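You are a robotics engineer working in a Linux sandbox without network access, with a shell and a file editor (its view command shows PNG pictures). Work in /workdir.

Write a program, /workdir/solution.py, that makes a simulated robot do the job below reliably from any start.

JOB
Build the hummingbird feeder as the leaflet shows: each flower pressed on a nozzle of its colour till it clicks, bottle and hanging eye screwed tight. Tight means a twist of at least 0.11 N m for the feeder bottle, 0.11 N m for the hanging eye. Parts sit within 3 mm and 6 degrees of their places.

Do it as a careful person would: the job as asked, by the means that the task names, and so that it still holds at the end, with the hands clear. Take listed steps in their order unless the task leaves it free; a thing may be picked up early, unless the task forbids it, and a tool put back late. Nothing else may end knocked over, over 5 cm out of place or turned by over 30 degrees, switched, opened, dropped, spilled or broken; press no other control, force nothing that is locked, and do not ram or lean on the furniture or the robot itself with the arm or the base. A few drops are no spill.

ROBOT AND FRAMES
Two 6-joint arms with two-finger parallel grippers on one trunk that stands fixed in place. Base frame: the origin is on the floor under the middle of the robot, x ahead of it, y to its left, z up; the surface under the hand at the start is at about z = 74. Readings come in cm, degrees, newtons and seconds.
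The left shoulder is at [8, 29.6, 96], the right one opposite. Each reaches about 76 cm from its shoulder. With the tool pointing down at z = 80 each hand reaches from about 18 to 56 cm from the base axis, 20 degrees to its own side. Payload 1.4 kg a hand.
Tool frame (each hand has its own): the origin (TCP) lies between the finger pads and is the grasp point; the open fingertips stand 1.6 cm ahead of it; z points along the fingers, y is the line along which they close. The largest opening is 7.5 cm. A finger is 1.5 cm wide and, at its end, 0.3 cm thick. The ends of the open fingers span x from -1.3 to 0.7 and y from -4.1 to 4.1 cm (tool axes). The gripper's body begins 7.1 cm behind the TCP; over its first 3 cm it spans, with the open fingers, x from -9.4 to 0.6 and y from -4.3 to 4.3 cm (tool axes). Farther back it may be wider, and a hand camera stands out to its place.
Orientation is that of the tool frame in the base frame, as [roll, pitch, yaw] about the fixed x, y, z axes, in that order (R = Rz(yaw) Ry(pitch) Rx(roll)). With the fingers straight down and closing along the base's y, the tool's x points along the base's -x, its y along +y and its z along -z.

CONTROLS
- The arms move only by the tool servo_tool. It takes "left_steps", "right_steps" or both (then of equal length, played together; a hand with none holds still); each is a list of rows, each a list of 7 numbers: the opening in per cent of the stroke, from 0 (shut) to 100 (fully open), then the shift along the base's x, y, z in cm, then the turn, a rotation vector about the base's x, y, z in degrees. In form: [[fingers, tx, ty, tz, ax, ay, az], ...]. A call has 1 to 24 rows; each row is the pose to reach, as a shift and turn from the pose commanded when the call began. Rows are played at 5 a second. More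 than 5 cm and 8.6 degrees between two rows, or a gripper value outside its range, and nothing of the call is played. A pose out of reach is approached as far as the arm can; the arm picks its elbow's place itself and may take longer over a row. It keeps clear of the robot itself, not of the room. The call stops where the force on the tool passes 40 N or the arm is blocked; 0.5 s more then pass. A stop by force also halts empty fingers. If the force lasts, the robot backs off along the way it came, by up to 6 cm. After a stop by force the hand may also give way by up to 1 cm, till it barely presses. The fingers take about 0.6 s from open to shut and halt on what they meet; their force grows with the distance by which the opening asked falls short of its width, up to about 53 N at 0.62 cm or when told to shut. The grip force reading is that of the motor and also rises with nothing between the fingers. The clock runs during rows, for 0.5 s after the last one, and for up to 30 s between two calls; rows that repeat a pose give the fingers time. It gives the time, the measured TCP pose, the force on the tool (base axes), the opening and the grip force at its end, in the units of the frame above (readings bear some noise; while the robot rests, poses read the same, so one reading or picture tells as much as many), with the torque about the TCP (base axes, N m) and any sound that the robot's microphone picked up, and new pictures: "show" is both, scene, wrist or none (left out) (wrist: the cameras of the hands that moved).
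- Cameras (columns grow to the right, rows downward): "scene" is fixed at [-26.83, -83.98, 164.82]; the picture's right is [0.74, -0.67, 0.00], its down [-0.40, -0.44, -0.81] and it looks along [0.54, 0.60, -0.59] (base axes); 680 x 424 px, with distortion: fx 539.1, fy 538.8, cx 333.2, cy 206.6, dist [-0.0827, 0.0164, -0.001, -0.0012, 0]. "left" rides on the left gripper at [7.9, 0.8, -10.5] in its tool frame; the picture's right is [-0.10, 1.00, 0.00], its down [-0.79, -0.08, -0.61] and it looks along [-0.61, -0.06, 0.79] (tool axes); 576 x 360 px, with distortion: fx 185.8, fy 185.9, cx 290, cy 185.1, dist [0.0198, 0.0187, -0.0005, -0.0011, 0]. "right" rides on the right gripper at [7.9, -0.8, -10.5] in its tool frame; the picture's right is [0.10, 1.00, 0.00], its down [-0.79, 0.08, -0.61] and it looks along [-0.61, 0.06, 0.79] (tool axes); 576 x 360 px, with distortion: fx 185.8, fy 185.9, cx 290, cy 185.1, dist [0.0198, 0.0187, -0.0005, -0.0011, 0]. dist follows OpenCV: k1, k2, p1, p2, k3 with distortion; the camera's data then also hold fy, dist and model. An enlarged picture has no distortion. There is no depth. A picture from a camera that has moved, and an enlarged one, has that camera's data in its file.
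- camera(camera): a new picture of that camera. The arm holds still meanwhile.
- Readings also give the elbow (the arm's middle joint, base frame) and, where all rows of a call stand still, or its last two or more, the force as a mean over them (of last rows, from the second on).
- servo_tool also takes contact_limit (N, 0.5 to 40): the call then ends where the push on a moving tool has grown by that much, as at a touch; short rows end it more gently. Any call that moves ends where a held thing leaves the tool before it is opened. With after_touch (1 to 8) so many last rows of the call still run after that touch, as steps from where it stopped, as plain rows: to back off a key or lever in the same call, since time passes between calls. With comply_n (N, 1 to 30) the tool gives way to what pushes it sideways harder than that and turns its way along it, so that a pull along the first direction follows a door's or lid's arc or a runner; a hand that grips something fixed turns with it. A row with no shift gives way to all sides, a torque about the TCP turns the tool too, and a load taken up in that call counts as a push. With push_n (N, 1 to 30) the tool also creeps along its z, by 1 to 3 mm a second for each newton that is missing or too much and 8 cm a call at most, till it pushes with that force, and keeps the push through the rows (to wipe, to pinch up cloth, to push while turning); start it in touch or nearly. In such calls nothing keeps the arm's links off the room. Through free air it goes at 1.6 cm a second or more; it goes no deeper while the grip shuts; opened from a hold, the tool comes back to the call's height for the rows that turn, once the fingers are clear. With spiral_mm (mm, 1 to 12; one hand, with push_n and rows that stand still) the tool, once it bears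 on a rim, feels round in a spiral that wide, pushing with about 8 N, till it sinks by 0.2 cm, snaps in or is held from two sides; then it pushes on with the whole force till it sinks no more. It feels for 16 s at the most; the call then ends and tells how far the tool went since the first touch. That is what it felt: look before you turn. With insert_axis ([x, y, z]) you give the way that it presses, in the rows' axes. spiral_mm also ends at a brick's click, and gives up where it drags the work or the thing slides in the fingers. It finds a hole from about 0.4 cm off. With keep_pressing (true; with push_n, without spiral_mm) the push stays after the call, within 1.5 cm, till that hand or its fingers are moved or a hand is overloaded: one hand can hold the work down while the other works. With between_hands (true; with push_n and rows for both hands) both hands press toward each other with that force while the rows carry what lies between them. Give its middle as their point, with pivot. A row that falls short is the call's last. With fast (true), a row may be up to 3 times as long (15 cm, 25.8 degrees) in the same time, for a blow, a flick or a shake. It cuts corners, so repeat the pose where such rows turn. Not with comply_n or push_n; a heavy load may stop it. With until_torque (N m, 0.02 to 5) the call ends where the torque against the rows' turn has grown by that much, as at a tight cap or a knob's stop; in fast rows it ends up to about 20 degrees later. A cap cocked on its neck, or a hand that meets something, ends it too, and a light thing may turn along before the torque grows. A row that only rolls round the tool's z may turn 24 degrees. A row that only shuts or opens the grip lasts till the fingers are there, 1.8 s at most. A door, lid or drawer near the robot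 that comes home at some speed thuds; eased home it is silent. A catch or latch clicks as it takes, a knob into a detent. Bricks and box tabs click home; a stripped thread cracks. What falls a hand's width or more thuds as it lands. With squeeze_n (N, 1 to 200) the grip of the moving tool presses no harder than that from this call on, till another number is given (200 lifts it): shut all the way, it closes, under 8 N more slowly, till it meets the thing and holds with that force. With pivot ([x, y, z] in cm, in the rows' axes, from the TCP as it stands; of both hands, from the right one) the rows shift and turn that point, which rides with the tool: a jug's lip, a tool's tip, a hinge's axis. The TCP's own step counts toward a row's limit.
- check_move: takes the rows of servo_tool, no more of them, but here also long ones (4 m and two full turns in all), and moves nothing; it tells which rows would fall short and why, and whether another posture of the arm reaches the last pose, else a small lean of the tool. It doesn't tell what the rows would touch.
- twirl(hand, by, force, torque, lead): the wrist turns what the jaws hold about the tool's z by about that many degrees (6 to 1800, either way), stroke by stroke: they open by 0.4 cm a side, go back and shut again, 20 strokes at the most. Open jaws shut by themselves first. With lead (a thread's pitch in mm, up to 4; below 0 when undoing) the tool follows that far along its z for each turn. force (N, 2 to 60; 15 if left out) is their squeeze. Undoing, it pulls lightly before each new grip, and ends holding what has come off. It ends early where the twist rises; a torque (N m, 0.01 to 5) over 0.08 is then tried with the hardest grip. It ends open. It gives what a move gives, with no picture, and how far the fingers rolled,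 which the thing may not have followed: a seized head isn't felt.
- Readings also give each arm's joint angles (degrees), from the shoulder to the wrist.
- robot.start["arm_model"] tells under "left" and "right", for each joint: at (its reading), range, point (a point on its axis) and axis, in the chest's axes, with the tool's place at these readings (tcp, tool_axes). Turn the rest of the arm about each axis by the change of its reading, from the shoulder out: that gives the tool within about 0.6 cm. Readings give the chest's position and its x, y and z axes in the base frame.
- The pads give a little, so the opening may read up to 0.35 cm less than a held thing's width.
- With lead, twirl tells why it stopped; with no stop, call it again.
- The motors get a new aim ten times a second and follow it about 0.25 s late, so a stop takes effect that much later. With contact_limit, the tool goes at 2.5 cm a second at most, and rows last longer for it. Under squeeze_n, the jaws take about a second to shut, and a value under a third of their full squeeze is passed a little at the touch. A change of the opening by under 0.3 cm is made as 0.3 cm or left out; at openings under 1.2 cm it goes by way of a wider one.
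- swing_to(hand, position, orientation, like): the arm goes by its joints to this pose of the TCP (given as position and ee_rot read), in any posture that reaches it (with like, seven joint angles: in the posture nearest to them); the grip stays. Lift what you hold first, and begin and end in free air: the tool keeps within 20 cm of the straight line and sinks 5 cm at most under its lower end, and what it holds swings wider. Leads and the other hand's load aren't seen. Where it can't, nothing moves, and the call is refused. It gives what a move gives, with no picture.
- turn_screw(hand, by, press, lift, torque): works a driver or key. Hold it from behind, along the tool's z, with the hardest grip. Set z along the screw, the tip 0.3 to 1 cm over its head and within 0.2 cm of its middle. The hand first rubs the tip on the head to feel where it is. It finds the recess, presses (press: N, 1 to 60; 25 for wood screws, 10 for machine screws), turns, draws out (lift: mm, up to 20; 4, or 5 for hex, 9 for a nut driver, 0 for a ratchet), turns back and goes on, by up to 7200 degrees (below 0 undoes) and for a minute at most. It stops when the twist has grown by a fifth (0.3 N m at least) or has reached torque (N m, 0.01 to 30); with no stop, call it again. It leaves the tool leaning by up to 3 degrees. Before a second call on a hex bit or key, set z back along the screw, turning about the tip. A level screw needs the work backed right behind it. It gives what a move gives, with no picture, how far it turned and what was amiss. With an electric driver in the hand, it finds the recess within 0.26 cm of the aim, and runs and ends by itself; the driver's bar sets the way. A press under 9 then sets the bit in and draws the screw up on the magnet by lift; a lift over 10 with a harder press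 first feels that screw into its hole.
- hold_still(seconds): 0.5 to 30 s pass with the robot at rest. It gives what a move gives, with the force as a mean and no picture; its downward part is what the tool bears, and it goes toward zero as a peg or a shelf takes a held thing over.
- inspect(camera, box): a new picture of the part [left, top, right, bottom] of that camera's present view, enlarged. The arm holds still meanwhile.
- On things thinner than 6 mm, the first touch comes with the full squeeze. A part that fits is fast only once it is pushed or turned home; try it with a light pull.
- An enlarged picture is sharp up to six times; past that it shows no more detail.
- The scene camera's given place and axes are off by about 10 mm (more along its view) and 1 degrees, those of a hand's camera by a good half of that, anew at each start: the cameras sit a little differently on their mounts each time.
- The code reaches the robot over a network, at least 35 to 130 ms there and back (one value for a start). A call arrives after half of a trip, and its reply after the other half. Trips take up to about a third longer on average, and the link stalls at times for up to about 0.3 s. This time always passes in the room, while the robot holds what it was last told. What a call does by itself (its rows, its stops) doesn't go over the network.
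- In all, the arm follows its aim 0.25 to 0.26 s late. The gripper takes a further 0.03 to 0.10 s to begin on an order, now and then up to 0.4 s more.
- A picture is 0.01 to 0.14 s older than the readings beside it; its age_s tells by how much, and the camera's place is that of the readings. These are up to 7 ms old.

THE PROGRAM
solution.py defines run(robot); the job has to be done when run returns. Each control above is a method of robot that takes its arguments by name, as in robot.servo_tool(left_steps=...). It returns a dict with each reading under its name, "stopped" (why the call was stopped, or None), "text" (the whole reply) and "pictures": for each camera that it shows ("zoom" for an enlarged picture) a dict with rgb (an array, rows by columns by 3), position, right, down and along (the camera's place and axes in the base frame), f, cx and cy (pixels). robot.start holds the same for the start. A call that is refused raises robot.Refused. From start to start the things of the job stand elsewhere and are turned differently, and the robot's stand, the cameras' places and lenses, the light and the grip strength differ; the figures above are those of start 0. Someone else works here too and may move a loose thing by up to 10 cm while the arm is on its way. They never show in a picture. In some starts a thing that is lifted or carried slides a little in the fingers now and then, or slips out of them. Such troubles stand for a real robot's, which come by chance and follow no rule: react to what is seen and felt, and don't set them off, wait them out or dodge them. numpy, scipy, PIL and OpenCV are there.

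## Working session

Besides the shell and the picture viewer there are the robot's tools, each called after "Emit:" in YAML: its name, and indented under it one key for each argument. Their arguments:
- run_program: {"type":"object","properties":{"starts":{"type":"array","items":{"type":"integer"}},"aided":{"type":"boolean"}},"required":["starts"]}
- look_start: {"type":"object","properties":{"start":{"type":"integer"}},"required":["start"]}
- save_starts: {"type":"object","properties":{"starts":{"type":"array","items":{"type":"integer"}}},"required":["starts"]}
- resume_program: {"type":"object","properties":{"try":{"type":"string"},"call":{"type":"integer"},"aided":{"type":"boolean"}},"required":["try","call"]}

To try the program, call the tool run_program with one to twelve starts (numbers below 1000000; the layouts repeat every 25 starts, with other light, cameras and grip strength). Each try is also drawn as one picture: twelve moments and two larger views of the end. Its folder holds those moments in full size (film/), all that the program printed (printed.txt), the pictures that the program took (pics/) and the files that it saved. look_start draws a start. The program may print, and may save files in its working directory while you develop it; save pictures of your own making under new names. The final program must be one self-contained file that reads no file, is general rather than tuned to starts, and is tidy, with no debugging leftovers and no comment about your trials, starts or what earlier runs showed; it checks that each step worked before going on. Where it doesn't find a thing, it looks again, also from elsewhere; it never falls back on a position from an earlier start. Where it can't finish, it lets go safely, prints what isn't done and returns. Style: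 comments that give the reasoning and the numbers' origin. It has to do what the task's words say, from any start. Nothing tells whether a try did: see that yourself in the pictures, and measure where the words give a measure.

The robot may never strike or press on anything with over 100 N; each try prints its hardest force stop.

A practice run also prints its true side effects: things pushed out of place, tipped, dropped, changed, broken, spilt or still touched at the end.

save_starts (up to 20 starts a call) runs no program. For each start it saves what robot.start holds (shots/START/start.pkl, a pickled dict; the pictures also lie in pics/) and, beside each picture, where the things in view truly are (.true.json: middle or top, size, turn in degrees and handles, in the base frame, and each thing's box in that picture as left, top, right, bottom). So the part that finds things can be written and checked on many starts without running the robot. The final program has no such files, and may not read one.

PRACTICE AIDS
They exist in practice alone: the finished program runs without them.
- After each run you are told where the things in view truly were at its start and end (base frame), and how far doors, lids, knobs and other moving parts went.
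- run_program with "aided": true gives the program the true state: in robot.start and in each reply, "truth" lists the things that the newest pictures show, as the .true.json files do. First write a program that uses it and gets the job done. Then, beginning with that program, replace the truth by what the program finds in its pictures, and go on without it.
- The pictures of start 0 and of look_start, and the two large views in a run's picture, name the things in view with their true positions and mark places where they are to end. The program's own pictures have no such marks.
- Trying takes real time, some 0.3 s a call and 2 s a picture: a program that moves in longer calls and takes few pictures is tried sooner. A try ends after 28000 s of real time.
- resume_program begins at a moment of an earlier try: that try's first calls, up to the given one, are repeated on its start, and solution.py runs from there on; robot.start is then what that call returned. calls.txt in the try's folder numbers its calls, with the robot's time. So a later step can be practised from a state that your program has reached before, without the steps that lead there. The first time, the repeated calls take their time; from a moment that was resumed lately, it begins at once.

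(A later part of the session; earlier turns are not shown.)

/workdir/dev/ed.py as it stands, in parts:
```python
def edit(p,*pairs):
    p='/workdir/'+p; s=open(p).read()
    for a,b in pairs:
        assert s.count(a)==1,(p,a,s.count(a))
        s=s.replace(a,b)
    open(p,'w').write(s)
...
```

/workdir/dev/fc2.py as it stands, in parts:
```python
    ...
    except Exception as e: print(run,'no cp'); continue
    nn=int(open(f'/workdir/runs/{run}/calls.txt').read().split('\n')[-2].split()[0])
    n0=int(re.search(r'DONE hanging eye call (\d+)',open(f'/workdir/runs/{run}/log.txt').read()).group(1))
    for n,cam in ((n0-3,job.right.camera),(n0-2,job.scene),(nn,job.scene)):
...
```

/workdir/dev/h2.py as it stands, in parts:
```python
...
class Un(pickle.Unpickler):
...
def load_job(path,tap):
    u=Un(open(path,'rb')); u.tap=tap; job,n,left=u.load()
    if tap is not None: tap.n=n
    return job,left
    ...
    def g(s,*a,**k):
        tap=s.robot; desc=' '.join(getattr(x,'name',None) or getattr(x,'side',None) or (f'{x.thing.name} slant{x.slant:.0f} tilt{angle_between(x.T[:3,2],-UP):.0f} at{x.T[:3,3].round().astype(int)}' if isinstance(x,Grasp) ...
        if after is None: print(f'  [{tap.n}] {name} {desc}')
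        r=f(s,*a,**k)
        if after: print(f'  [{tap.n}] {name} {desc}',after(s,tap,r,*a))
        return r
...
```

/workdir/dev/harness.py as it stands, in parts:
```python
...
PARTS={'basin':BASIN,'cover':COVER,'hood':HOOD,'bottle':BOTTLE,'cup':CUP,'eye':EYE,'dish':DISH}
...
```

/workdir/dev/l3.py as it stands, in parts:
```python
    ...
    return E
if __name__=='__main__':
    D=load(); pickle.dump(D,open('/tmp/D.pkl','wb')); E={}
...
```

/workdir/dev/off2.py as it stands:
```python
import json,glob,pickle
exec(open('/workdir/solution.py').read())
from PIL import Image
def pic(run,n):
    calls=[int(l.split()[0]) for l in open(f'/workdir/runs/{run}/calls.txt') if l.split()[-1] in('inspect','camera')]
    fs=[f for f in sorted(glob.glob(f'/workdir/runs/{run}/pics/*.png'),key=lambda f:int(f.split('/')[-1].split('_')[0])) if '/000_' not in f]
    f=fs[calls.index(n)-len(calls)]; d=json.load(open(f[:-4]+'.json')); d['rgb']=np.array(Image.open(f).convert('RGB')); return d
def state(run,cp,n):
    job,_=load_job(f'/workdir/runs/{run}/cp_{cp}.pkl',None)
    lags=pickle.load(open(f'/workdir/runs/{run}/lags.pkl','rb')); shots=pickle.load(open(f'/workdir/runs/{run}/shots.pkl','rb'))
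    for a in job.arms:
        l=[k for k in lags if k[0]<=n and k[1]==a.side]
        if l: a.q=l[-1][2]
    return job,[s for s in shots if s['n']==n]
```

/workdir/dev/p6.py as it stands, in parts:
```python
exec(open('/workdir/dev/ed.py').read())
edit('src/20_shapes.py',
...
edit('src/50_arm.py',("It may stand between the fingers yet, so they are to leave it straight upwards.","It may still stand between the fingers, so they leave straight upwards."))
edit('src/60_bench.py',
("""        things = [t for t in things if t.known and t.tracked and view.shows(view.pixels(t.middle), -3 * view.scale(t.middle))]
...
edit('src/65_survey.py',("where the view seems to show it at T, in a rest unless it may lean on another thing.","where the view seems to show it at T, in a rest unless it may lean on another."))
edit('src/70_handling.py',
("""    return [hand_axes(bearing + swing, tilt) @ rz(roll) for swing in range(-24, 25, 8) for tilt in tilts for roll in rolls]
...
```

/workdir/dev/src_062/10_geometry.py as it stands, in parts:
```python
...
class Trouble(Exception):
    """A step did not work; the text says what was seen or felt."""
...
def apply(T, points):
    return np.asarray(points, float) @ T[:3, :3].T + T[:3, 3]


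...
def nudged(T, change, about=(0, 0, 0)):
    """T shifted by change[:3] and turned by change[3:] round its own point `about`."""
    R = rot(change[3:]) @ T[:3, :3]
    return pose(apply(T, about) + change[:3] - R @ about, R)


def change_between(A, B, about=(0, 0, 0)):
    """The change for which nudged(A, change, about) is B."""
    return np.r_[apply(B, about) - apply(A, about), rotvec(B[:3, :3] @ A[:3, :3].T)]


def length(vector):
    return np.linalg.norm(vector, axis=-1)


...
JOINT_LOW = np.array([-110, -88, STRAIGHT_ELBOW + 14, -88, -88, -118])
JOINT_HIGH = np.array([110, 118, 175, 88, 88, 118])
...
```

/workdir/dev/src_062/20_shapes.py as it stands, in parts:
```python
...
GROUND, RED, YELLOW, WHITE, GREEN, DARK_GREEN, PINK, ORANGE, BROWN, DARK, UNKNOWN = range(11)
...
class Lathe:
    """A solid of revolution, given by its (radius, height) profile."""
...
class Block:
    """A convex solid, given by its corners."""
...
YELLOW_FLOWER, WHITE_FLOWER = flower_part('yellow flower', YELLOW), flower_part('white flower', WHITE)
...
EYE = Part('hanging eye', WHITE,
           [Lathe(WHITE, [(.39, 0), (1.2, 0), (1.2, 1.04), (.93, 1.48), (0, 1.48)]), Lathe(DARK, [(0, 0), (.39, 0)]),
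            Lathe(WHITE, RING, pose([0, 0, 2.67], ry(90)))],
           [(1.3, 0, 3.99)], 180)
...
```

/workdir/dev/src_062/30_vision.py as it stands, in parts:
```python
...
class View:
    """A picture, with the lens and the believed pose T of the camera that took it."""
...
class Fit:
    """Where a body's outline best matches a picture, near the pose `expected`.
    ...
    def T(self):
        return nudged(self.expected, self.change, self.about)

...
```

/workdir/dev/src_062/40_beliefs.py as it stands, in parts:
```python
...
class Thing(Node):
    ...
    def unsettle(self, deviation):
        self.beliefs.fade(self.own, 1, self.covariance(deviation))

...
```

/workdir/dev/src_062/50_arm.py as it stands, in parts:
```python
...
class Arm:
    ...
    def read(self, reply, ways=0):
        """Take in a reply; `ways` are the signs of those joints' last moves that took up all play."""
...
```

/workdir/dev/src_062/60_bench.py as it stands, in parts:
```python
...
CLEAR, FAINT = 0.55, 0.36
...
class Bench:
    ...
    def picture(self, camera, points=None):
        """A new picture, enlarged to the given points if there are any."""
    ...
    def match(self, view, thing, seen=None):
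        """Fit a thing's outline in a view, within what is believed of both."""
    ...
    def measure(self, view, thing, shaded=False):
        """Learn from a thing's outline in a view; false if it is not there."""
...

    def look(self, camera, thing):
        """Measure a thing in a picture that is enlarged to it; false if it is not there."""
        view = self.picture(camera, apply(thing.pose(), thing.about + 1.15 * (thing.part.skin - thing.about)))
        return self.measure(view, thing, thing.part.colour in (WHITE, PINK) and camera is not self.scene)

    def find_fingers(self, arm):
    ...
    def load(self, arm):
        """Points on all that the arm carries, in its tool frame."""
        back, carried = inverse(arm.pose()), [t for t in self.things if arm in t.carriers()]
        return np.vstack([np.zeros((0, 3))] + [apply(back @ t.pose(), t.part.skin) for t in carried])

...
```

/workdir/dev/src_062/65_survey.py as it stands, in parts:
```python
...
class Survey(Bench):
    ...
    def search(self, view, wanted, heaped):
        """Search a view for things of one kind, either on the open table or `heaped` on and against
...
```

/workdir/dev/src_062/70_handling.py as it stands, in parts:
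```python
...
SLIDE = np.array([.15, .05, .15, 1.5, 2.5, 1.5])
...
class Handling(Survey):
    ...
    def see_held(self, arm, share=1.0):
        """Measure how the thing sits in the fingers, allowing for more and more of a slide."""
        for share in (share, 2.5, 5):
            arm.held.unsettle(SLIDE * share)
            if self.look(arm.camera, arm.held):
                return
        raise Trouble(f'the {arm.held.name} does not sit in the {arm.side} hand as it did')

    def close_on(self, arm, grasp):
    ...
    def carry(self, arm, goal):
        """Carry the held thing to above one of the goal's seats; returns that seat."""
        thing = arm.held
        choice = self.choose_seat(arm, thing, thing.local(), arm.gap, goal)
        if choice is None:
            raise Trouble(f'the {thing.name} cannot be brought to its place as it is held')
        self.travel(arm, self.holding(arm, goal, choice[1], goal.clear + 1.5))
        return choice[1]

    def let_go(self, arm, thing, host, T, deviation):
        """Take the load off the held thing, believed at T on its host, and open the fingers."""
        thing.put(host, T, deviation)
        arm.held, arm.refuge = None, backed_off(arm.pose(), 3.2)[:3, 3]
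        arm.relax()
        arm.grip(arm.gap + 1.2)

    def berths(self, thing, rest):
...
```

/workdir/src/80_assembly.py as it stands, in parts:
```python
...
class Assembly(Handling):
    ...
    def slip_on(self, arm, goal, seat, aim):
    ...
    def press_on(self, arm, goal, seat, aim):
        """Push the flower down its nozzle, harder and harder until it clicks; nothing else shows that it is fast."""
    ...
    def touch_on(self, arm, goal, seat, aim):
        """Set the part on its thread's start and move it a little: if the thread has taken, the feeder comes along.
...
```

```bash
cd /workdir; sed -n 95,211p src/30_vision.py; cat src/40_beliefs.py
```

```text
        keep = (length(step) > 0.085) & (colour != UNKNOWN).all(0) & in_sight
        self.local, self.normals, step = local[keep], normals[keep], step[keep]
        depth = np.minimum(depth[:, keep], 1e3)
        self.outward = np.where(np.abs(depth[1] - depth[0]) > 0.1, np.sign(depth[1] - depth[0]), 0)
        self.step = step / (step * step).sum(1, keepdims=True)
        # Sun and shadow can turn a step in brightness round, but not a step in colour.
        self.fickle = length(step[:, :2]) < 0.1
        self.trust = np.where((colour[0] == colour[1]) | faint, 0.4, 1.0)[keep]

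    def __len__(self):
        return len(self.local)

    def rises(self, steps, rows=slice(None)):
        """Steps of tint across the points, as shares of the steps expected there."""
        rise = np.einsum('nsk,nk->ns', steps, self.step[rows])
        return np.where(self.fickle[rows, None], np.maximum(rise, -0.5 * rise), rise)

    def scores(self, pixels, width, rows):
        """How well the steps fit for each of many placings (points x placings x 2)."""
        across = width * self.normals[rows, None]
        steps = sample(self.view.tints, pixels + across) - sample(self.view.tints, pixels - across)
        return np.average(np.tanh(self.rises(steps, rows) / 0.5), 0, self.trust[rows])

    def edges(self, pixels, reach):
        """The matching edge across each point, to a fraction of a pixel, and a weight for it."""
        s = np.arange(-reach - 1.5, reach + 1.6, 0.5)
        line = sample(self.view.tints, pixels[:, None] + s[:, None] * self.normals[:, None])
        rise = self.rises(line[:, 4:] - line[:, :-4])
        peak = (rise[:, 1:-1] >= rise[:, :-2]) & (rise[:, 1:-1] > rise[:, 2:])
        rise, s = rise[:, 1:-1], s[3:-3]
        merit = np.where(peak, np.tanh(rise / 0.3) * (1 - 0.5 * (s / (reach + 0.5)) ** 2), 0)
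        best = merit.argmax(1)
        weight = np.where(merit.max(1) > 0, np.clip((rise[np.arange(len(best)), best] - 0.05) / 0.12, 0, 1), 0)
        # Blur mixes the plain colours evenly, so the edge's exact place is taken from those.
        offset, s = s[best], np.arange(-2, 2.1, 0.5)
        for _ in range(2):
            line = sample(self.view.rgb, pixels[:, None] + (offset[:, None] + s)[..., None] * self.normals[:, None])
            rise = np.maximum(np.einsum('nsk,nk->ns', np.diff(line, axis=1), line[:, -1] - line[:, 0]), 0) ** 3 + 1e-9
            offset = offset + rise @ (s[1:] - 0.25) / rise.sum(1)
        return pixels + offset[:, None] * self.normals, weight


class Fit:
    """Where a body's outline best matches a picture, near the pose `expected`.

    `doubt` is the covariance of the change (see nudged) from that pose; `seen` is a pose that
    is already known to match roughly. The result is the change and its covariance, the share of
    the outline that lies on edges (`quality`) and how many standard deviations the change
    amounts to (`surprise`).
    """

    def __init__(self, view, solids, about, expected, doubt, others, seen=None):
        self.view, self.solids, self.about, self.expected, self.others = view, solids, about, expected, others
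        self.doubt, self.change, self.quality, self.count, self.surprise = doubt, np.zeros(6), 0.0, 0, 0.0
        # The shapes are true to about 0.25 mm.
        self.tolerance = max(0.8, 0.025 * view.scale(apply(expected, about)))
        if seen is not None:
            self.change = change_between(expected, seen, about)
        if seen is not None or self.scan():
            self.refine()

    @property
    def T(self):
        return nudged(self.expected, self.change, self.about)

    def outline(self, spacing=4):
        return Outline(self.view, self.solids, self.T, self.others, spacing)

    def misfit(self, outline, edges, change):
        pixels = self.view.pixels(apply(nudged(self.expected, change, self.about), outline.local))
        return ((pixels - edges) * outline.normals).sum(1)

    def scan(self):
        """Try changes on a grid within three standard deviations, finer each time."""
        outline = self.outline(5)
        if len(outline) < 10:
            return False
        rows = np.linspace(0, len(outline) - 1, min(len(outline), 90)).astype(int)
        root = np.linalg.cholesky(self.doubt)
        effect = slopes(lambda c: self.misfit(outline, 0, c), np.zeros(6)) @ root
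        _, strength, axes = np.linalg.svd(effect / np.sqrt(len(outline)), full_matrices=False)
        best, span = np.zeros(6), 3 * strength
        while span.max() > 1.5:
            pitch = 1.2
            while np.prod(2 * (span // pitch) + 1) > 3000:
                pitch *= 1.1
            trials = best + grid(*[np.arange(-n, n + 1) * pitch for n in span // pitch]) / (strength + 1e-9)
            changes = (trials @ axes) @ root.T
            turns = Rotation.from_rotvec(np.radians(changes[:, 3:])).as_matrix()
            arms = (outline.local[rows] - self.about) @ self.expected[:3, :3].T
            points = np.einsum('sij,nj->nsi', turns, arms) + changes[:, :3] + apply(self.expected, self.about)
            merit = outline.scores(self.view.pixels(points), max(1.5, 0.9 * pitch), rows) - 0.006 * (trials ** 2).sum(1)
            best, self.change = trials[merit.argmax()], changes[merit.argmax()]
            span = np.minimum(span, 1.2 * pitch)
        return True

    def refine(self):
        """Robust least squares on the edges. A seventh unknown lets all edges lie a little
        outside or inside the true outline, as blur and glare make them."""
        prior = np.zeros((7, 7))
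        prior[:6, :6], prior[6, 6] = np.linalg.inv(self.doubt), 1 / (0.4 * self.tolerance) ** 2
        x = np.r_[self.change, 0]
        for reach in np.array([3.5, 2.5, 2, 2]) + self.tolerance - 0.8:
            outline = self.outline()
            if len(outline) < 10:
                return
            edges, weight = outline.edges(self.view.pixels(apply(self.T, outline.local)), reach)
            J = np.c_[slopes(lambda c: self.misfit(outline, edges, c), x[:6]), outline.outward]
            for _ in range(3):
                misfit = self.misfit(outline, edges, x[:6]) + x[6] * outline.outward
                w = 0.5 * weight * outline.trust / (1 + (2 * misfit / reach) ** 2) ** 2 / self.tolerance ** 2
                H = J.T @ (J * w[:, None]) + prior
                x = x - np.linalg.solve(H, J.T @ (w * misfit) + prior @ x)
            self.change = x[:6]
        self.covariance, self.count = np.linalg.inv(H)[:6, :6], len(outline)
        self.quality = np.average((np.abs(misfit) < self.tolerance) & (weight > 0.3), weights=outline.trust)
        self.surprise = np.sqrt(self.change @ prior[:6, :6] @ self.change)


# ----------------------------------------------------------------- beliefs

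class Beliefs:
    """One Kalman filter over the errors of arms and cameras and the poses of all parts.

    Its nodes (Scene, Arm, Lens, Thing) each own some of its numbers, and give pose(x) in the
    base frame for any value x of all of them.
    """

    def __init__(self):
        self.x, self.P = np.zeros(0), np.zeros((0, 0))

    def add(self, deviation, mean=0.0):
        own = np.arange(len(deviation)) + len(self.x)
        self.x, self.P = np.r_[self.x, np.zeros(len(own)) + mean], np.pad(self.P, (0, len(own)))
        self.P[own, own] = np.square(deviation)
        return own

    def fade(self, own, keep, covariance):
        """Keep a share of what is known about some numbers, and add new doubt to them."""
        self.x[own] *= keep
        self.P[own] *= keep
        self.P[:, own] *= keep
        self.P[np.ix_(own, own)] += covariance

    def doubt(self, node, observer, about):
        """How each number moves `node` as seen from `observer`, and the covariance of that."""
        used = np.unique(np.r_[node.numbers(), observer.numbers()])
        here, there = node.pose(), observer.pose()

        def apparent(values):
            x = self.x.copy()
            x[used] = values
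            return change_between(here, there @ inverse(observer.pose(x)) @ node.pose(x), about)

        effect = np.zeros((6, len(self.x)))
        effect[:, used] = slopes(apparent, self.x[used])
        return effect, effect @ self.P @ effect.T

    def weigh(self, effect, surprise, noise):
        """Take in a measurement that is off its expected value by `surprise`."""
        gain = self.P @ effect.T @ np.linalg.inv(effect @ self.P @ effect.T + noise)
        self.x = self.x + gain @ surprise
        self.P = self.P - gain @ effect @ self.P

    def learn(self, effect, fit):
        """Take in a Fit, which has already weighed its picture against the doubt."""
        gain = self.P @ effect.T @ np.linalg.inv(fit.doubt)
        self.x = self.x + gain @ fit.change
        self.P = self.P - gain @ (fit.doubt - fit.covariance) @ gain.T
        self.P = (self.P + self.P.T) / 2


class Node:
    """A pose T in the frame of a parent node (or the base frame), with six numbers for its error."""

    about = np.zeros(3)

    def __init__(self, beliefs, parent, T, deviation):
        self.beliefs, self.parent, self.T = beliefs, parent, T
        self.own = beliefs.add(deviation)

    def numbers(self):
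        return self.own if self.parent is None else np.r_[self.own, self.parent.numbers()]

    def local(self, x=None):
        return nudged(self.T, (self.beliefs.x if x is None else x)[self.own], self.about)

    def pose(self, x=None):
        return self.local(x) if self.parent is None else self.parent.pose(x) @ self.local(x)

    @property
    def place(self):
        return self.pose()[:3, 3]


class Camera(Node):
    """A camera that sits off its given pose T by about `shift` (twice that along its view) and `turn`."""

    def __init__(self, beliefs, name, arm, T, shift, turn):
        super().__init__(beliefs, arm, T, [shift] * 3 + [turn] * 3)
        beliefs.fade(self.own[:3], 1, 3 * shift ** 2 * np.outer(T[:3, 2], T[:3, 2]))
        self.name = name


class Thing(Node):
    """A part on the table (no parent), in a hand (an Arm) or on the feeder (another Thing)."""

    def __init__(self, beliefs, part):
        super().__init__(beliefs, None, np.eye(4), np.zeros(6))
        self.part, self.name, self.about = part, part.name, part.middle
        # `rests` are the ways in which it may be resting when it is searched for. Only things
        # whose shape and turn are well known are `tracked`, that is, measured in every picture.
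        self.rests = RESTS[part][-1:] if part in (BOTTLE, EYE) else [STANDING]
        self.found, self.tracked = False, part is not DISH

    @property
    def known(self):
        return self.found and (not isinstance(self.parent, Thing) or self.parent.known)

    @property
    def middle(self):
        return apply(self.pose(), self.about)

    def carriers(self):
        """The things and the arm that this one rests on, nearest first."""
        above = self.parent.carriers() if isinstance(self.parent, Thing) else []
        return [] if self.parent is None else [self.parent] + above

    def put(self, parent, T, deviation):
        """Believe the thing at T in its parent's frame, forgetting where it was before."""
        self.found, self.parent, self.T = True, parent, T
        self.beliefs.fade(self.own, 0, self.covariance(deviation) + rolling(self.part, T) * (parent is None))

    def lose(self):
        """It is somewhere else, and may have fallen over. The best guess is the table right below."""
        T = self.pose()
        self.put(None, shifted(T, (TABLE_Z - apply(T, self.part.skin)[:, 2].min()) * UP), np.zeros(6))
        self.found, self.rests = False, RESTS[self.part]

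    def unsettle(self, deviation):
        self.beliefs.fade(self.own, 1, self.covariance(deviation))

    def covariance(self, deviation):
        keep = np.eye(6)
        if not self.part.period:
            keep[3:, 3:] -= np.outer(self.T[:3, 2], self.T[:3, 2])
        return keep @ np.diag(np.square(deviation)) @ keep


def on_table(shift, turn, upright=True):
    """The deviations of a thing that rests on the table: it slides and spins, and rocks if it lies."""
    return [shift, shift, 0.02, 0.15, 0.15, turn] if upright else [shift, shift, 0.05, 2, 2, turn]
```

```bash
cd /workdir; grep -n "shots\|SHOTS" dev/harness.py | cut -c1-330; grep -n "def install" -A22 dev/harness.py | cut -c1-260; grep -n "^EYE" -B6 -A6 src/20_shapes.py; sed -n 60,94p src/30_vision.py
```

```text
32:STAT={}; LAGS=[]; SHOTS=[]; VERBOSE=[True]; TRACE=[True]
47:        if s.count and seen is None and view.camera.name and sys._getframe(1).f_code.co_name=='match': SHOTS.append(dict(n=view.n,cam=view.camera.name,C=view.T.copy(),name=name,expected=expected,doubt=doubt,T=s.T,quality=s.quality,count=s.count,about=about,others=[(next((p.name for p in (*PARTS.values(),YELLOW_FLOWER,WHITE_FL
121:    pickle.dump([k for k in SHOTS if k['count']],open('shots.pkl','wb'))
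39:def install(tap):
40-    os.makedirs('ov',exist_ok=True)
41-    v0=View.__init__; f0=Fit.__init__
42-    def vinit(s,picture,camera):
43-        v0(s,picture,camera); s.raw=picture['rgb']; s.picture=picture; s.n=tap.n; s.marks=[]
44-    def finit(s,view,solids,about,expected,doubt,others,seen=None):
45-        t=time.time(); f0(s,view,solids,about,expected,doubt,others,seen); STAT['fit']=STAT.get('fit',np.zeros(2))+[1,time.time()-t]
46-        name=next((p.name for p in (*PARTS.values(),YELLOW_FLOWER,WHITE_FLOWER) if p.solids is solids),'fingers')
47-        if s.count and seen is None and view.camera.name and sys._getframe(1).f_code.co_name=='match': SHOTS.append(dict(n=view.n,cam=view.camera.name,C=view.T.copy(),name=name,expected=expected,doubt=doubt,T=s.T,quality=s.quality,count=s.count,about=about,
48-        quiet=sys._getframe(1).f_code.co_name=='fit_near'
49-        if s.count and not quiet:
50-            o=s.outline()
51-            if len(o):
52-                U=view.pixels(apply(s.T,o.local)); E,w=o.edges(U,2.); view.marks.append((U,(length(E-U)<s.tolerance*1.3)&(w>.3)))
53-                cv2.imwrite(f'ov/{view.n:04d}.jpg',overlay(view,view.marks,f'{view.n} {view.camera.name}'))
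54-        if VERBOSE[0] and not quiet: print(f'      fit[{view.n}] {view.camera.name} {name} n{s.count} q{s.quality:.2f} s{s.surprise:.1f} d{s.change} sd{np.sqrt(np.diag(doubt))[:3]} -> {np.sqrt(np.diag(s.covariance))[:3] if s.count else 0}')
55-    s0=Arm.send
56-    def send(s,poses,ways=0,**o):
57-        s0(s,poses,ways,**o); r=tap.last; LAGS.append((tap.n,s.side,s.q,s.command,s.aim,ways,s.slack.copy(),sys._getframe(1).f_locals.get('push','x'),sys._getframe(2).f_code.co_name))
58-        if TRACE[0]:
59-            h=s.side; d=change_between(poses[-1],forward(h,s.q))
60-            print(f'   [{tap.n}] {h[0]} n{len(poses)} at{s.place} off{d[:3]} F{r[h+"_force"]} T{r[h+"_torque"]} g{s.gap}',o or '',r.get('heard') or '')
61-    Arm.send=send
165-CUP = Part('ant cup', GREEN,
166-           [Lathe(GREEN, [(0, 0), (2.23, 0), (2.23, 1.88), (1.9, 1.88)]), Lathe(GREEN, [(.78, 1.9), (.44, 1.9)]),
167-            Lathe(DARK_GREEN, [(1.9, 1.88), (1.9, .3), (.78, .3), (.78, 1.9)]),
168-            Lathe(DARK_GREEN, [(.44, 1.9), (.44, 0)])],
169-           [(2.23, 0, 1.95)])
170-RING = [(.7, -.39), (1.4, -.39), (1.4, .39), (.7, .39), (.7, -.39)]
171:EYE = Part('hanging eye', WHITE,
172-           [Lathe(WHITE, [(.39, 0), (1.2, 0), (1.2, 1.04), (.93, 1.48), (0, 1.48)]), Lathe(DARK, [(0, 0), (.39, 0)]),
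173-            Lathe(WHITE, RING, pose([0, 0, 2.67], ry(90)))],
174-           [(1.3, 0, 3.99)], 180)
175-# Not part of the kit: a dish with a white ball in it, to be left alone and not taken for a white part.
176-BALL = [(1.67 * np.sin(t), 2.3 - 1.67 * np.cos(t)) for t in np.linspace(0, np.pi, 9)]
177-DISH = Part('dish', BROWN,


def sample(image, pixels):
    return cv2.remap(image, pixels.astype(np.float32), None, cv2.INTER_LINEAR, borderMode=cv2.BORDER_REPLICATE)


def contrasts(tints):
    """How some tints differ from their mean, as a unit vector: the product of two is their correlation."""
    return unit((tints - tints.mean(0)).ravel())


class Outline:
    """Points of a body at which the picture should change from one known colour to another."""

    def __init__(self, view, solids, T, others, spacing=4):
        self.view = view
        scale = view.scale(apply(T, solids[0].middle))
        lines = [s.contours(apply(inverse(T), view.place), spacing / scale) for s in solids if s.colour != UNKNOWN]
        local, directions = [np.vstack(part) for part in zip(*lines)]
        points = apply(T, local)
        pixels = view.pixels(points)
        keep = view.shows(pixels)
        local, directions, points, pixels = local[keep], directions[keep], points[keep], pixels[keep]
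        normals = unit(view.pixels(points + 0.01 * directions @ T[:3, :3].T) - pixels)[:, ::-1] * [1, -1]
        rays, distance = unit(points - view.place), length(points - view.place)
        aside = view.rays(pixels + 0.25 * normals) - view.rays(pixels)
        both = cast([(solids, T), *others], view.place, unit(np.vstack([rays - aside, rays + aside])))
        depth, colour, tint = [a.reshape(2, len(rays), *a.shape[1:]) for a in both]
        step = tint[1] - tint[0]
        # In shade, white plastic and bare metal may be as grey as the table, or darker; yet their rims mostly show.
        white = np.diff((colour == WHITE) * 1.0, axis=0)[0]
        faint = (white != 0) & (length(step) < 0.12)
        step[faint] = np.outer(white[faint], [0, 0, 0.12])
        # A ray a quarter of a pixel inside a round outline meets the surface a little before it.
        in_sight = np.abs(depth.min(0) - distance) < max(0.35, 1.5 / np.sqrt(scale))
```

```bash
cd /workdir; sed -n 47p dev/harness.py | cut -c230-700; cat > dev/y1.py <<'E'
exec(open('/workdir/dev/off2.py').read())
import sys
np.set_printoptions(precision=2,suppress=True)
def others_of(s):
    names={p.name:p for p in (*PARTS.values(),YELLOW_FLOWER,WHITE_FLOWER)}
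    return [((names[a].solids if isinstance(a,str) else a),T) for a,T in s['others']]
run='063_start547'
shots=pickle.load(open(f'/workdir/runs/{run}/shots.pkl','rb'))
job,_=load_job(f'/workdir/runs/{run}/cp_ant_cup.pkl',None)
for s in shots:
    if s['name']=='hanging eye' and s['n'] in(532,535,536,540) :
        print(s['n'],s['quality'],[type(o[0]) for o in s['others']][:20], np.sqrt(np.diag(s['doubt'])))
E
python3 dev/y1.py | cut -c1-600
```

```text
y,count=s.count,about=about,others=[(next((p.name for p in (*PARTS.values(),YELLOW_FLOWER,WHITE_FLOWER) if p.solids is b),None) or [(type(k).__name__,k.colour,getattr(k,'corners',None),getattr(k,'profile',None),getattr(k,'T',None)) for k in b],T) for b,T in others]))
532 0.5016722408026756 [<class 'str'>, <class 'str'>, <class 'str'>, <class 'str'>, <class 'str'>, <class 'str'>, <class 'str'>, <class 'str'>, <class 'str'>, <class 'str'>, <class 'str'>, <class 'str'>, <class 'list'>, <class 'list'>, <class 'list'>, <class 'list'>] [0.08 0.18 0.19 3.22 4.28 4.28]
535 0.41666666666666635 [<class 'str'>, <class 'str'>, <class 'str'>, <class 'str'>, <class 'str'>, <class 'str'>, <class 'str'>, <class 'str'>, <class 'str'>, <class 'str'>, <class 'str'>, <class 'str'>, <class 'list'>, <class 'list'>, <class 'list'>, <class 'list'>] [0.12 0.14 0.15 2.3  2.09 2.43]
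536 0.5437500000000001 [<class 'str'>, <class 'str'>, <class 'str'>, <class 'str'>, <class 'str'>, <class 'str'>, <class 'str'>, <class 'str'>, <class 'str'>, <class 'str'>, <class 'str'>, <class 'str'>, <class 'list'>, <class 'list'>, <class 'list'>, <class 'list'>] [0.07 0.08 0.04 1.31 0.96 1.89]
540 0.4619565217391305 [<class 'str'>, <class 'str'>, <class 'str'>, <class 'str'>, <class 'str'>, <class 'str'>, <class 'str'>, <class 'str'>, <class 'str'>, <class 'str'>, <class 'str'>, <class 'str'>, <class 'list'>, <class 'list'>, <class 'list'>, <class 'list'>] [0.06 0.07 0.05 1.1  0.86 1.51]
```

```bash
cd /workdir; grep -n "^class\|def __init__" src/20_shapes.py; grep -ln "others'\]" dev/*.py; grep -h "others'\]" dev/x*.py | head -3 | cut -c1-400
```

```text
11:class Lathe:
14:    def __init__(self, colour, profile, T=np.eye(4)):
60:class Block:
63:    def __init__(self, colour, corners):
116:class Part:
124:    def __init__(self, name, colour, solids, bulk, period=0):
dev/core.py
dev/s11.py
dev/tc1.py
dev/y1.py
```

```bash
cd /workdir; cat > dev/y1.py <<'E'
exec(open('/workdir/dev/off2.py').read())
import sys
np.set_printoptions(precision=2,suppress=True)
names={p.name:p for p in (*PARTS.values(),YELLOW_FLOWER,WHITE_FLOWER)}
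def others_of(s):
    return [((names[a].solids if isinstance(a,str) else [Block(c,co) if k=='Block' else Lathe(c,pr,TT) for k,c,co,pr,TT in a]),T) for a,T in s['others']]
class Cam:
    def __init__(s,name,T): s.name,s.T=name,T
    def pose(s): return s.T
def setup(run,s):
    d=pic(run,s['n']); v=View(d,Cam(s['cam'],s['C'])); v.T=s['C']; o=others_of(s)
    hand=next(T for (a,T) in s['others'] if not isinstance(a,str) and length(T[:3,3]-s['T'][:3,3])<5)
    return v,o,hand
if __name__=='__main__':
  run='063_start547'
  shots=pickle.load(open(f'/workdir/runs/{run}/shots.pkl','rb'))
  for s in shots:
    if s['name']=='hanging eye' and s['n'] in(532,535,536,540) :
        v,o,H=setup(run,s); R=np.kron(np.eye(2),H[:3,:3])
        print(s['n'],round(s['quality'],2),R.T@change_between(s['expected'],s['T'],s['about']))
        doubt=s['doubt']+R@np.diag((SLIDE*2)**2)@R.T
        for label,seen in [('scan',None)]+[((a,dx),nudged(s['expected'],R@[dx,0,0,0,a,0],s['about'])) for a,dx in((-10,0),(-5,0),(0,0),(5,0),(10,0),(10,-.2),(15,-.2))]:
            f=Fit(v,EYE.solids,s['about'],s['expected'],doubt,o,seen)
            print('   ',label,round(f.quality,2),f.count,R.T@f.change)
E
python3 dev/y1.py | cut -c1-200
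```

```text
532 0.5 [ 0.23  0.03 -0.01 -1.98 -9.04  1.26]
    scan 0.56 165 [  0.19   0.03   0.04  -2.72 -10.3    0.98]
    (-10, 0) 0.54 217 [-0.19  0.03  0.32 -4.81 -6.27 -1.41]
    (-5, 0) 0.63 210 [-0.15  0.04  0.25 -5.81 -3.37 -0.36]
    (0, 0) 0.65 206 [-0.14  0.04  0.24 -5.81 -3.22 -0.34]
    (5, 0) 0.48 208 [-0.04 -0.01  0.09 -6.22  3.88 -3.4 ]
    (10, 0) 0.5 205 [-0.05  0.02  0.09 -6.52  4.1  -0.95]
    (10, -0.2) 0.42 184 [-0.45  0.05  0.27 -3.33 10.67 -0.31]
    (15, -0.2) 0.41 184 [-0.45  0.05  0.27 -2.24 10.73 -0.1 ]
535 0.42 [-0.02 -0.    0.02 -0.38 -0.46  0.05]
    scan 0.66 165 [-0.25 -0.    0.12 -1.67  9.36 -1.06]
    (-10, 0) 0.48 141 [ 0.02 -0.    0.   -2.46 -2.58 -1.16]
    (-5, 0) 0.49 135 [ 0.   -0.   -0.   -1.31 -0.91 -0.71]
    (0, 0) 0.48 132 [-0.02 -0.    0.02 -1.63 -1.1  -0.61]
    (5, 0) 0.47 132 [-0.04  0.    0.04 -1.79 -1.31 -0.66]
    (10, 0) 0.5 131 [-0.05  0.    0.04 -1.28 -1.19 -0.29]
    (10, -0.2) 0.66 165 [-0.25 -0.    0.12 -1.72  9.38 -1.1 ]
    (15, -0.2) 0.42 163 [-0.31  0.01  0.11 -0.56 14.06 -0.64]
536 0.54 [-0.03 -0.    0.01 -0.17 -0.01 -0.08]
    scan 0.54 57 [-0.12 -0.02  0.08 -1.02  0.25  0.01]
    (-10, 0) 0.58 57 [-0.12 -0.02  0.08 -1.05  0.21  0.2 ]
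    (-5, 0) 0.59 56 [-0.12 -0.02  0.08 -1.01  0.31  0.17]
    (0, 0) 0.54 57 [-0.12 -0.02  0.08 -1.02  0.25  0.01]
    (5, 0) 0.63 57 [-0.12 -0.02  0.08 -1.06  0.22  0.15]
    (10, 0) 0.59 57 [-0.13 -0.02  0.08 -1.07  0.25  0.15]
    (10, -0.2) 0.48 81 [-0.18 -0.02  0.07 -0.51  8.35 -0.48]
    (15, -0.2) 0.49 80 [-0.18 -0.02  0.07 -0.62  8.23 -0.52]
540 0.46 [ 0.   -0.01 -0.01  0.06 -0.63 -0.12]
    scan 0.66 166 [-0.21 -0.    0.07 -1.49  9.08 -1.63]
    (-10, 0) 0.46 143 [ 0.06 -0.01 -0.05 -1.65 -2.28 -1.3 ]
    (-5, 0) 0.41 135 [ 0.02 -0.   -0.03 -0.   -0.9  -0.63]
    (0, 0) 0.43 134 [ 0.01 -0.   -0.02 -0.16 -1.   -0.74]
    (5, 0) 0.42 134 [ 0.02 -0.   -0.03  0.03 -0.94 -0.61]
    (10, 0) 0.43 134 [ 0.03 -0.   -0.04  0.05 -0.87 -0.64]
    (10, -0.2) 0.64 166 [-0.22 -0.    0.08 -1.31  9.14 -1.56]
    (15, -0.2) 0.49 167 [-0.31  0.01  0.08  0.53 15.1  -1.43]
```

```bash
cd /workdir; ls runs/063_start547/pics | head -6; cat > dev/y2.py <<'E'
__name__='x'
exec(open('/workdir/dev/y1.py').read())
import re,collections
cnt=collections.Counter()
for d in sorted(glob.glob('/workdir/runs/06[23]_*')+glob.glob('/workdir/runs/059_*')):
    run=d.split('/')[-1]; shots=pickle.load(open(d+'/shots.pkl','rb'))
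    calls={int(l.split()[0]):l.split()[-1] for l in open(d+'/calls.txt')}
    held=None; H={}
    for l in open(d+'/log.txt'):
        m=re.match(r' +\[(\d+)\] close_on (left|right) (.*?) slant',l)
        if m: held=(m.group(2),m.group(3))
        m=re.match(r' +\[(\d+)\] [lr] n\d+ .* g([0-9.]+)',l)
        if re.search(r'\] (set_down|slip_on.*True|press_on.*True|touch_on.*True|stroke|recover|pick|regrip|height_of)',l): held=None
        m=re.match(r' +fit\[(\d+)\] (left|right) (.*?) n\d+',l)
        if m and held==(m.group(2),m.group(3)) and calls[int(m.group(1))]=='inspect': H[int(m.group(1))]=held[1]
    for s in shots:
        if H.get(s['n'])!=s['name'] or s['name'] not in names: continue
        cnt[s['name'],'all']+=1
        if s['quality']>=0.55: continue
        cnt[s['name'],'poor']+=1
        v=View(pic(run,s['n']),Cam(s['cam'],s['C'])); v.T=s['C']; o=others_of(s)
        hand=min((T for a,T in s['others'] if not isinstance(a,str)),key=lambda T:length(T[:3,3]-s['T'][:3,3])); R=np.kron(np.eye(2),hand[:3,:3])
        f=Fit(v,names[s['name']].solids,s['about'],s['expected'],s['doubt']+R@np.diag((SLIDE*2)**2)@R.T,o)
        if f.quality>s['quality']+.06: print(run[:3],run[-3:],s['n'],s['name'],'%.2f -> %.2f'%(s['quality'],f.quality),R.T@change_between(s['T'],f.T,s['about']),flush=True)
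print(sorted(cnt.items()))
E
timeout 560 python3 dev/y2.py | cut -c1-700
```

```text
000_left.json
000_left.png
000_right.json
000_right.png
000_scene.json
000_scene.png
059 514 261 white flower 0.29 -> 0.38 [ 0.19 -0.    0.11  0.97  9.68  0.23]
059 518 220 yellow flower 0.39 -> 0.68 [-0.25 -0.03  0.45  0.77  2.39  1.14]
059 522 654 hanging eye 0.53 -> 0.62 [ 0.    0.03 -0.01 -0.95 -0.11 -2.25]
063 547 532 hanging eye 0.50 -> 0.56 [-0.05  0.    0.04 -0.7  -1.27 -0.31]
063 547 535 hanging eye 0.42 -> 0.66 [-0.23 -0.    0.1  -1.29  9.82 -1.15]
063 547 540 hanging eye 0.46 -> 0.66 [-0.21  0.    0.08 -1.53  9.71 -1.52]
[(('ant cup', 'all'), 99), (('basin', 'all'), 93), (('basin', 'poor'), 1), (('bottle', 'all'), 223), (('bottle', 'poor'), 8), (('cover', 'all'), 128), (('hanging eye', 'all'), 143), (('hanging eye', 'poor'), 8), (('hood', 'all'), 115), (('white flower', 'all'), 438), (('white flower', 'poor'), 47), (('yellow flower', 'all'), 428), (('yellow flower', 'poor'), 3)]
```

```bash
cd /workdir; python3 - <<'E'
exec(open('/workdir/dev/ed.py').read())
edit('src/60_bench.py',
("""    def look(self, camera, thing):
        \"\"\"Measure a thing in a picture that is enlarged to it; false if it is not there.\"\"\"
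        view = self.picture(camera, apply(thing.pose(), thing.about + 1.15 * (thing.part.skin - thing.about)))
        return self.measure(view, thing, thing.part.colour in (WHITE, PINK) and camera is not self.scene)
""",
"""    def close_up(self, camera, thing):
        return self.picture(camera, apply(thing.pose(), thing.about + 1.15 * (thing.part.skin - thing.about)))

    def look(self, camera, thing):
        \"\"\"Measure a thing in a picture that is enlarged to it; false if it is not there.\"\"\"
        shaded = thing.part.colour in (WHITE, PINK) and camera is not self.scene
        return self.measure(self.close_up(camera, thing), thing, shaded)
"""))
edit('src/70_handling.py',
("""        for share in (share, 2.5, 5):
            arm.held.unsettle(SLIDE * share)
            if self.look(arm.camera, arm.held):
                return
        raise Trouble(f'the {arm.held.name} does not sit in the {arm.side} hand as it did')
""",
"""        thing = arm.held
        for share in (share, 2.5, 5):
            thing.unsettle(SLIDE * share)
            view = self.close_up(arm.camera, thing)
            # A poor fit may have taken a tilt for a shift, so it stands only if a wider search does no better.
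            quality, narrow = self.match(view, thing)[1].quality, self.beliefs.P.copy()
            if quality < CLEAR:
                thing.unsettle(2 * SLIDE)
                if self.match(view, thing)[1].quality < quality + 0.12:
                    self.beliefs.P = narrow
            if self.measure(view, thing):
                return
        raise Trouble(f'the {thing.name} does not sit in the {arm.side} hand as it did')
"""))
E
cat > dev/y3.py <<'E'
exec(open('/workdir/dev/off2.py').read())
np.set_printoptions(precision=1,suppress=True)
for k in pickle.load(open('/workdir/runs/063_start539/lags.pkl','rb')):
    if 641<=k[0]<=647 or 657<=k[0]<=661: print(k[0],k[1],k[2],k[3],k[7])
print(JOINT_LOW,JOINT_HIGH)
E
python3 dev/y3.py; grep -n "^ *64[3-6] " runs/063_start539/calls.txt; grep -n "hanging eye: the right" runs/063_start539/log.txt | cut -c1-400; grep -l "passed its limit" runs/05[6-9]_*/log.txt runs/06*/log.txt
```

```text
641 right [44.  17.8 85.4 79.8  1.1 65.4] [44.2 18.  85.8 79.5  1.5 65.3] x
642 right [44.2 17.  86.8 78.5  1.3 65.2] [44.4 20.4 90.  75.4  5.7 65.2] 20
643 right [40.9 22.9 78.8 80.4  1.  29.1] [40.1 27.6 81.7 75.4  3.4 26.7] 20
644 right [35.6 23.9 77.4 80.9  0.5 -8.4] [ 35.3  27.   80.9  75.4   0.3 -10.6] 20
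646 right [ 32.1  21.3  81.   80.3   0.8 -38. ] [ 32.1  21.3  81.1  80.2   0.8 -38. ] 0
647 right [ 32.1  21.3  81.   80.3   0.7 -37.9] [ 32.1  21.3  81.1  80.2   0.8 -38. ] x
657 right [ 32.3  20.8  81.1  80.4   1.2 -38.5] [ 32.5  21.5  81.3  80.4   1.4 -38.8] x
658 right [ 32.3  21.   81.1  80.1   0.8 -38.6] [ 32.6  26.   84.4  75.1  -1.9 -38.9] 20
659 right [ 29.9  14.7  89.5  78.1   0.3 -76.3] [ 29.3  18.5  92.7  76.   -3.7 -78.4] 20
660 right [  29.9   10.4   94.8   77.5    0.2 -104.5] [  30.    13.9   98.7   77.3   -3.7 -106.5] 20
661 right [  30.    10.    94.9   77.5    0.4 -104.3] [  30.2    9.6   95.3   77.9   -0.1 -104.2] 0
[-110.   -88.    27.8  -88.   -88.  -118. ] [110 118 175  88  88 118]
643:643 1059.0 s servo_tool
644:644 1062.0 s servo_tool
645:645 1064.8 s servo_tool
646:646 1065.8 s servo_tool
1359:hanging eye: the right hand was stopped: stopped in row 11 (right hand): the force on the tool passed its limit at 40 N (the readings are from after the stop); the commanded pose is now the measured one
runs/056_start12/log.txt
runs/061_start512/log.txt
runs/063_start539/log.txt
```

```bash
cd /workdir; dev/final; python3 -m pyflakes solution.py; awk 'length>120' solution.py | wc -l; grep -n -i "trial\b\|debug\|todo\|open(\|pickle\|truth\b\|earlier\|\bruns\b\|\bstarts\b\|tested\|measured in\|practice" solution.py | cut -c1-170; grep -n "print(" solution.py | cut -c1-150; sed -n 1,14p solution.py
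```

```text
2409 solution.py
0
338:# The sizes of the kit's parts, measured in enlarged pictures.
379:# The plate that carries both arms, measured in the scene picture.
796:        # whose shape and turn are well known are `tracked`, that is, measured in every picture.
897:        # The last centimetre or two of reach that the readings show may not be there in truth.
2300:        print(f'The {thing.name} is tight, at {twist:.2f} N m.')
2382:                print(f'{name}: {trouble}')
2397:                print(f'clearing the hands: {trouble}')
2407:        print('Not done: ' + ', '.join(step[0] for step in steps))
2409:        print('Not done: the cover has risen from the basin.' if job.cover_risen() else 'The feeder is built.')
"""Build the hummingbird feeder as its leaflet shows.

The order is: basin, cover, three yellow and three white flowers, bottle, rain hood, ant cup and
hanging eye. The arms are soft, and their readings and the cameras' places are off by more than
the parts' fits allow. So the parts' outlines are fitted to the pictures, and one Kalman filter
learns from these fits both where the parts are and what is wrong with arms and cameras.

Every step is checked: a flower by its click, a stacked part by the height at which it is seen,
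a screwed part by that height and by the twist that it takes. After a failure the hands let go,
all parts are found anew and the step is tried in another way.
"""

import contextlib
import itertools
python3.13: No module named pyflakes
```

```bash
cd /workdir; python3 - <<'E'
import ast,re,collections,builtins
src=open('solution.py').read(); t=ast.parse(src)
words=collections.Counter(re.findall(r'[A-Za-z_]\w*',src))
defs=[n.name for n in ast.walk(t) if isinstance(n,(ast.FunctionDef,ast.ClassDef))]
for n in t.body:
    if isinstance(n,ast.Assign): defs+=[x.id for g in n.targets for x in ast.walk(g) if isinstance(x,ast.Name)]
print('unused',[d for d in defs if words[d]<2])
stored={x.id for x in ast.walk(t) if isinstance(x,ast.Name) and isinstance(x.ctx,ast.Store)}|set(defs)|{a.arg for a in ast.walk(t) if isinstance(a,ast.arg)}|set(dir(builtins))|{(a.asname or a.name) for n in ast.walk(t) if isinstance(n,(ast.Import,ast.ImportFrom)) for a in n.names}|{n.name for n in ast.walk(t) if isinstance(n,ast.ExceptHandler)}
print('undefined',{x.id for x in ast.walk(t) if isinstance(x,ast.Name)}-stored)
for f in ast.walk(t):
    if isinstance(f,ast.FunctionDef):
        st={x.id for x in ast.walk(f) if isinstance(x,ast.Name) and isinstance(x.ctx,ast.Store)}; ld={x.id for x in ast.walk(f) if isinstance(x,ast.Name) and isinstance(x.ctx,ast.Load)}
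        if st-ld-{'_'}: print(f.name,st-ld-{'_'})
E
cp solution.py dev/final_064.py; cp -r src dev/src_064
```

```text
unused ['__len__']
undefined set()
```

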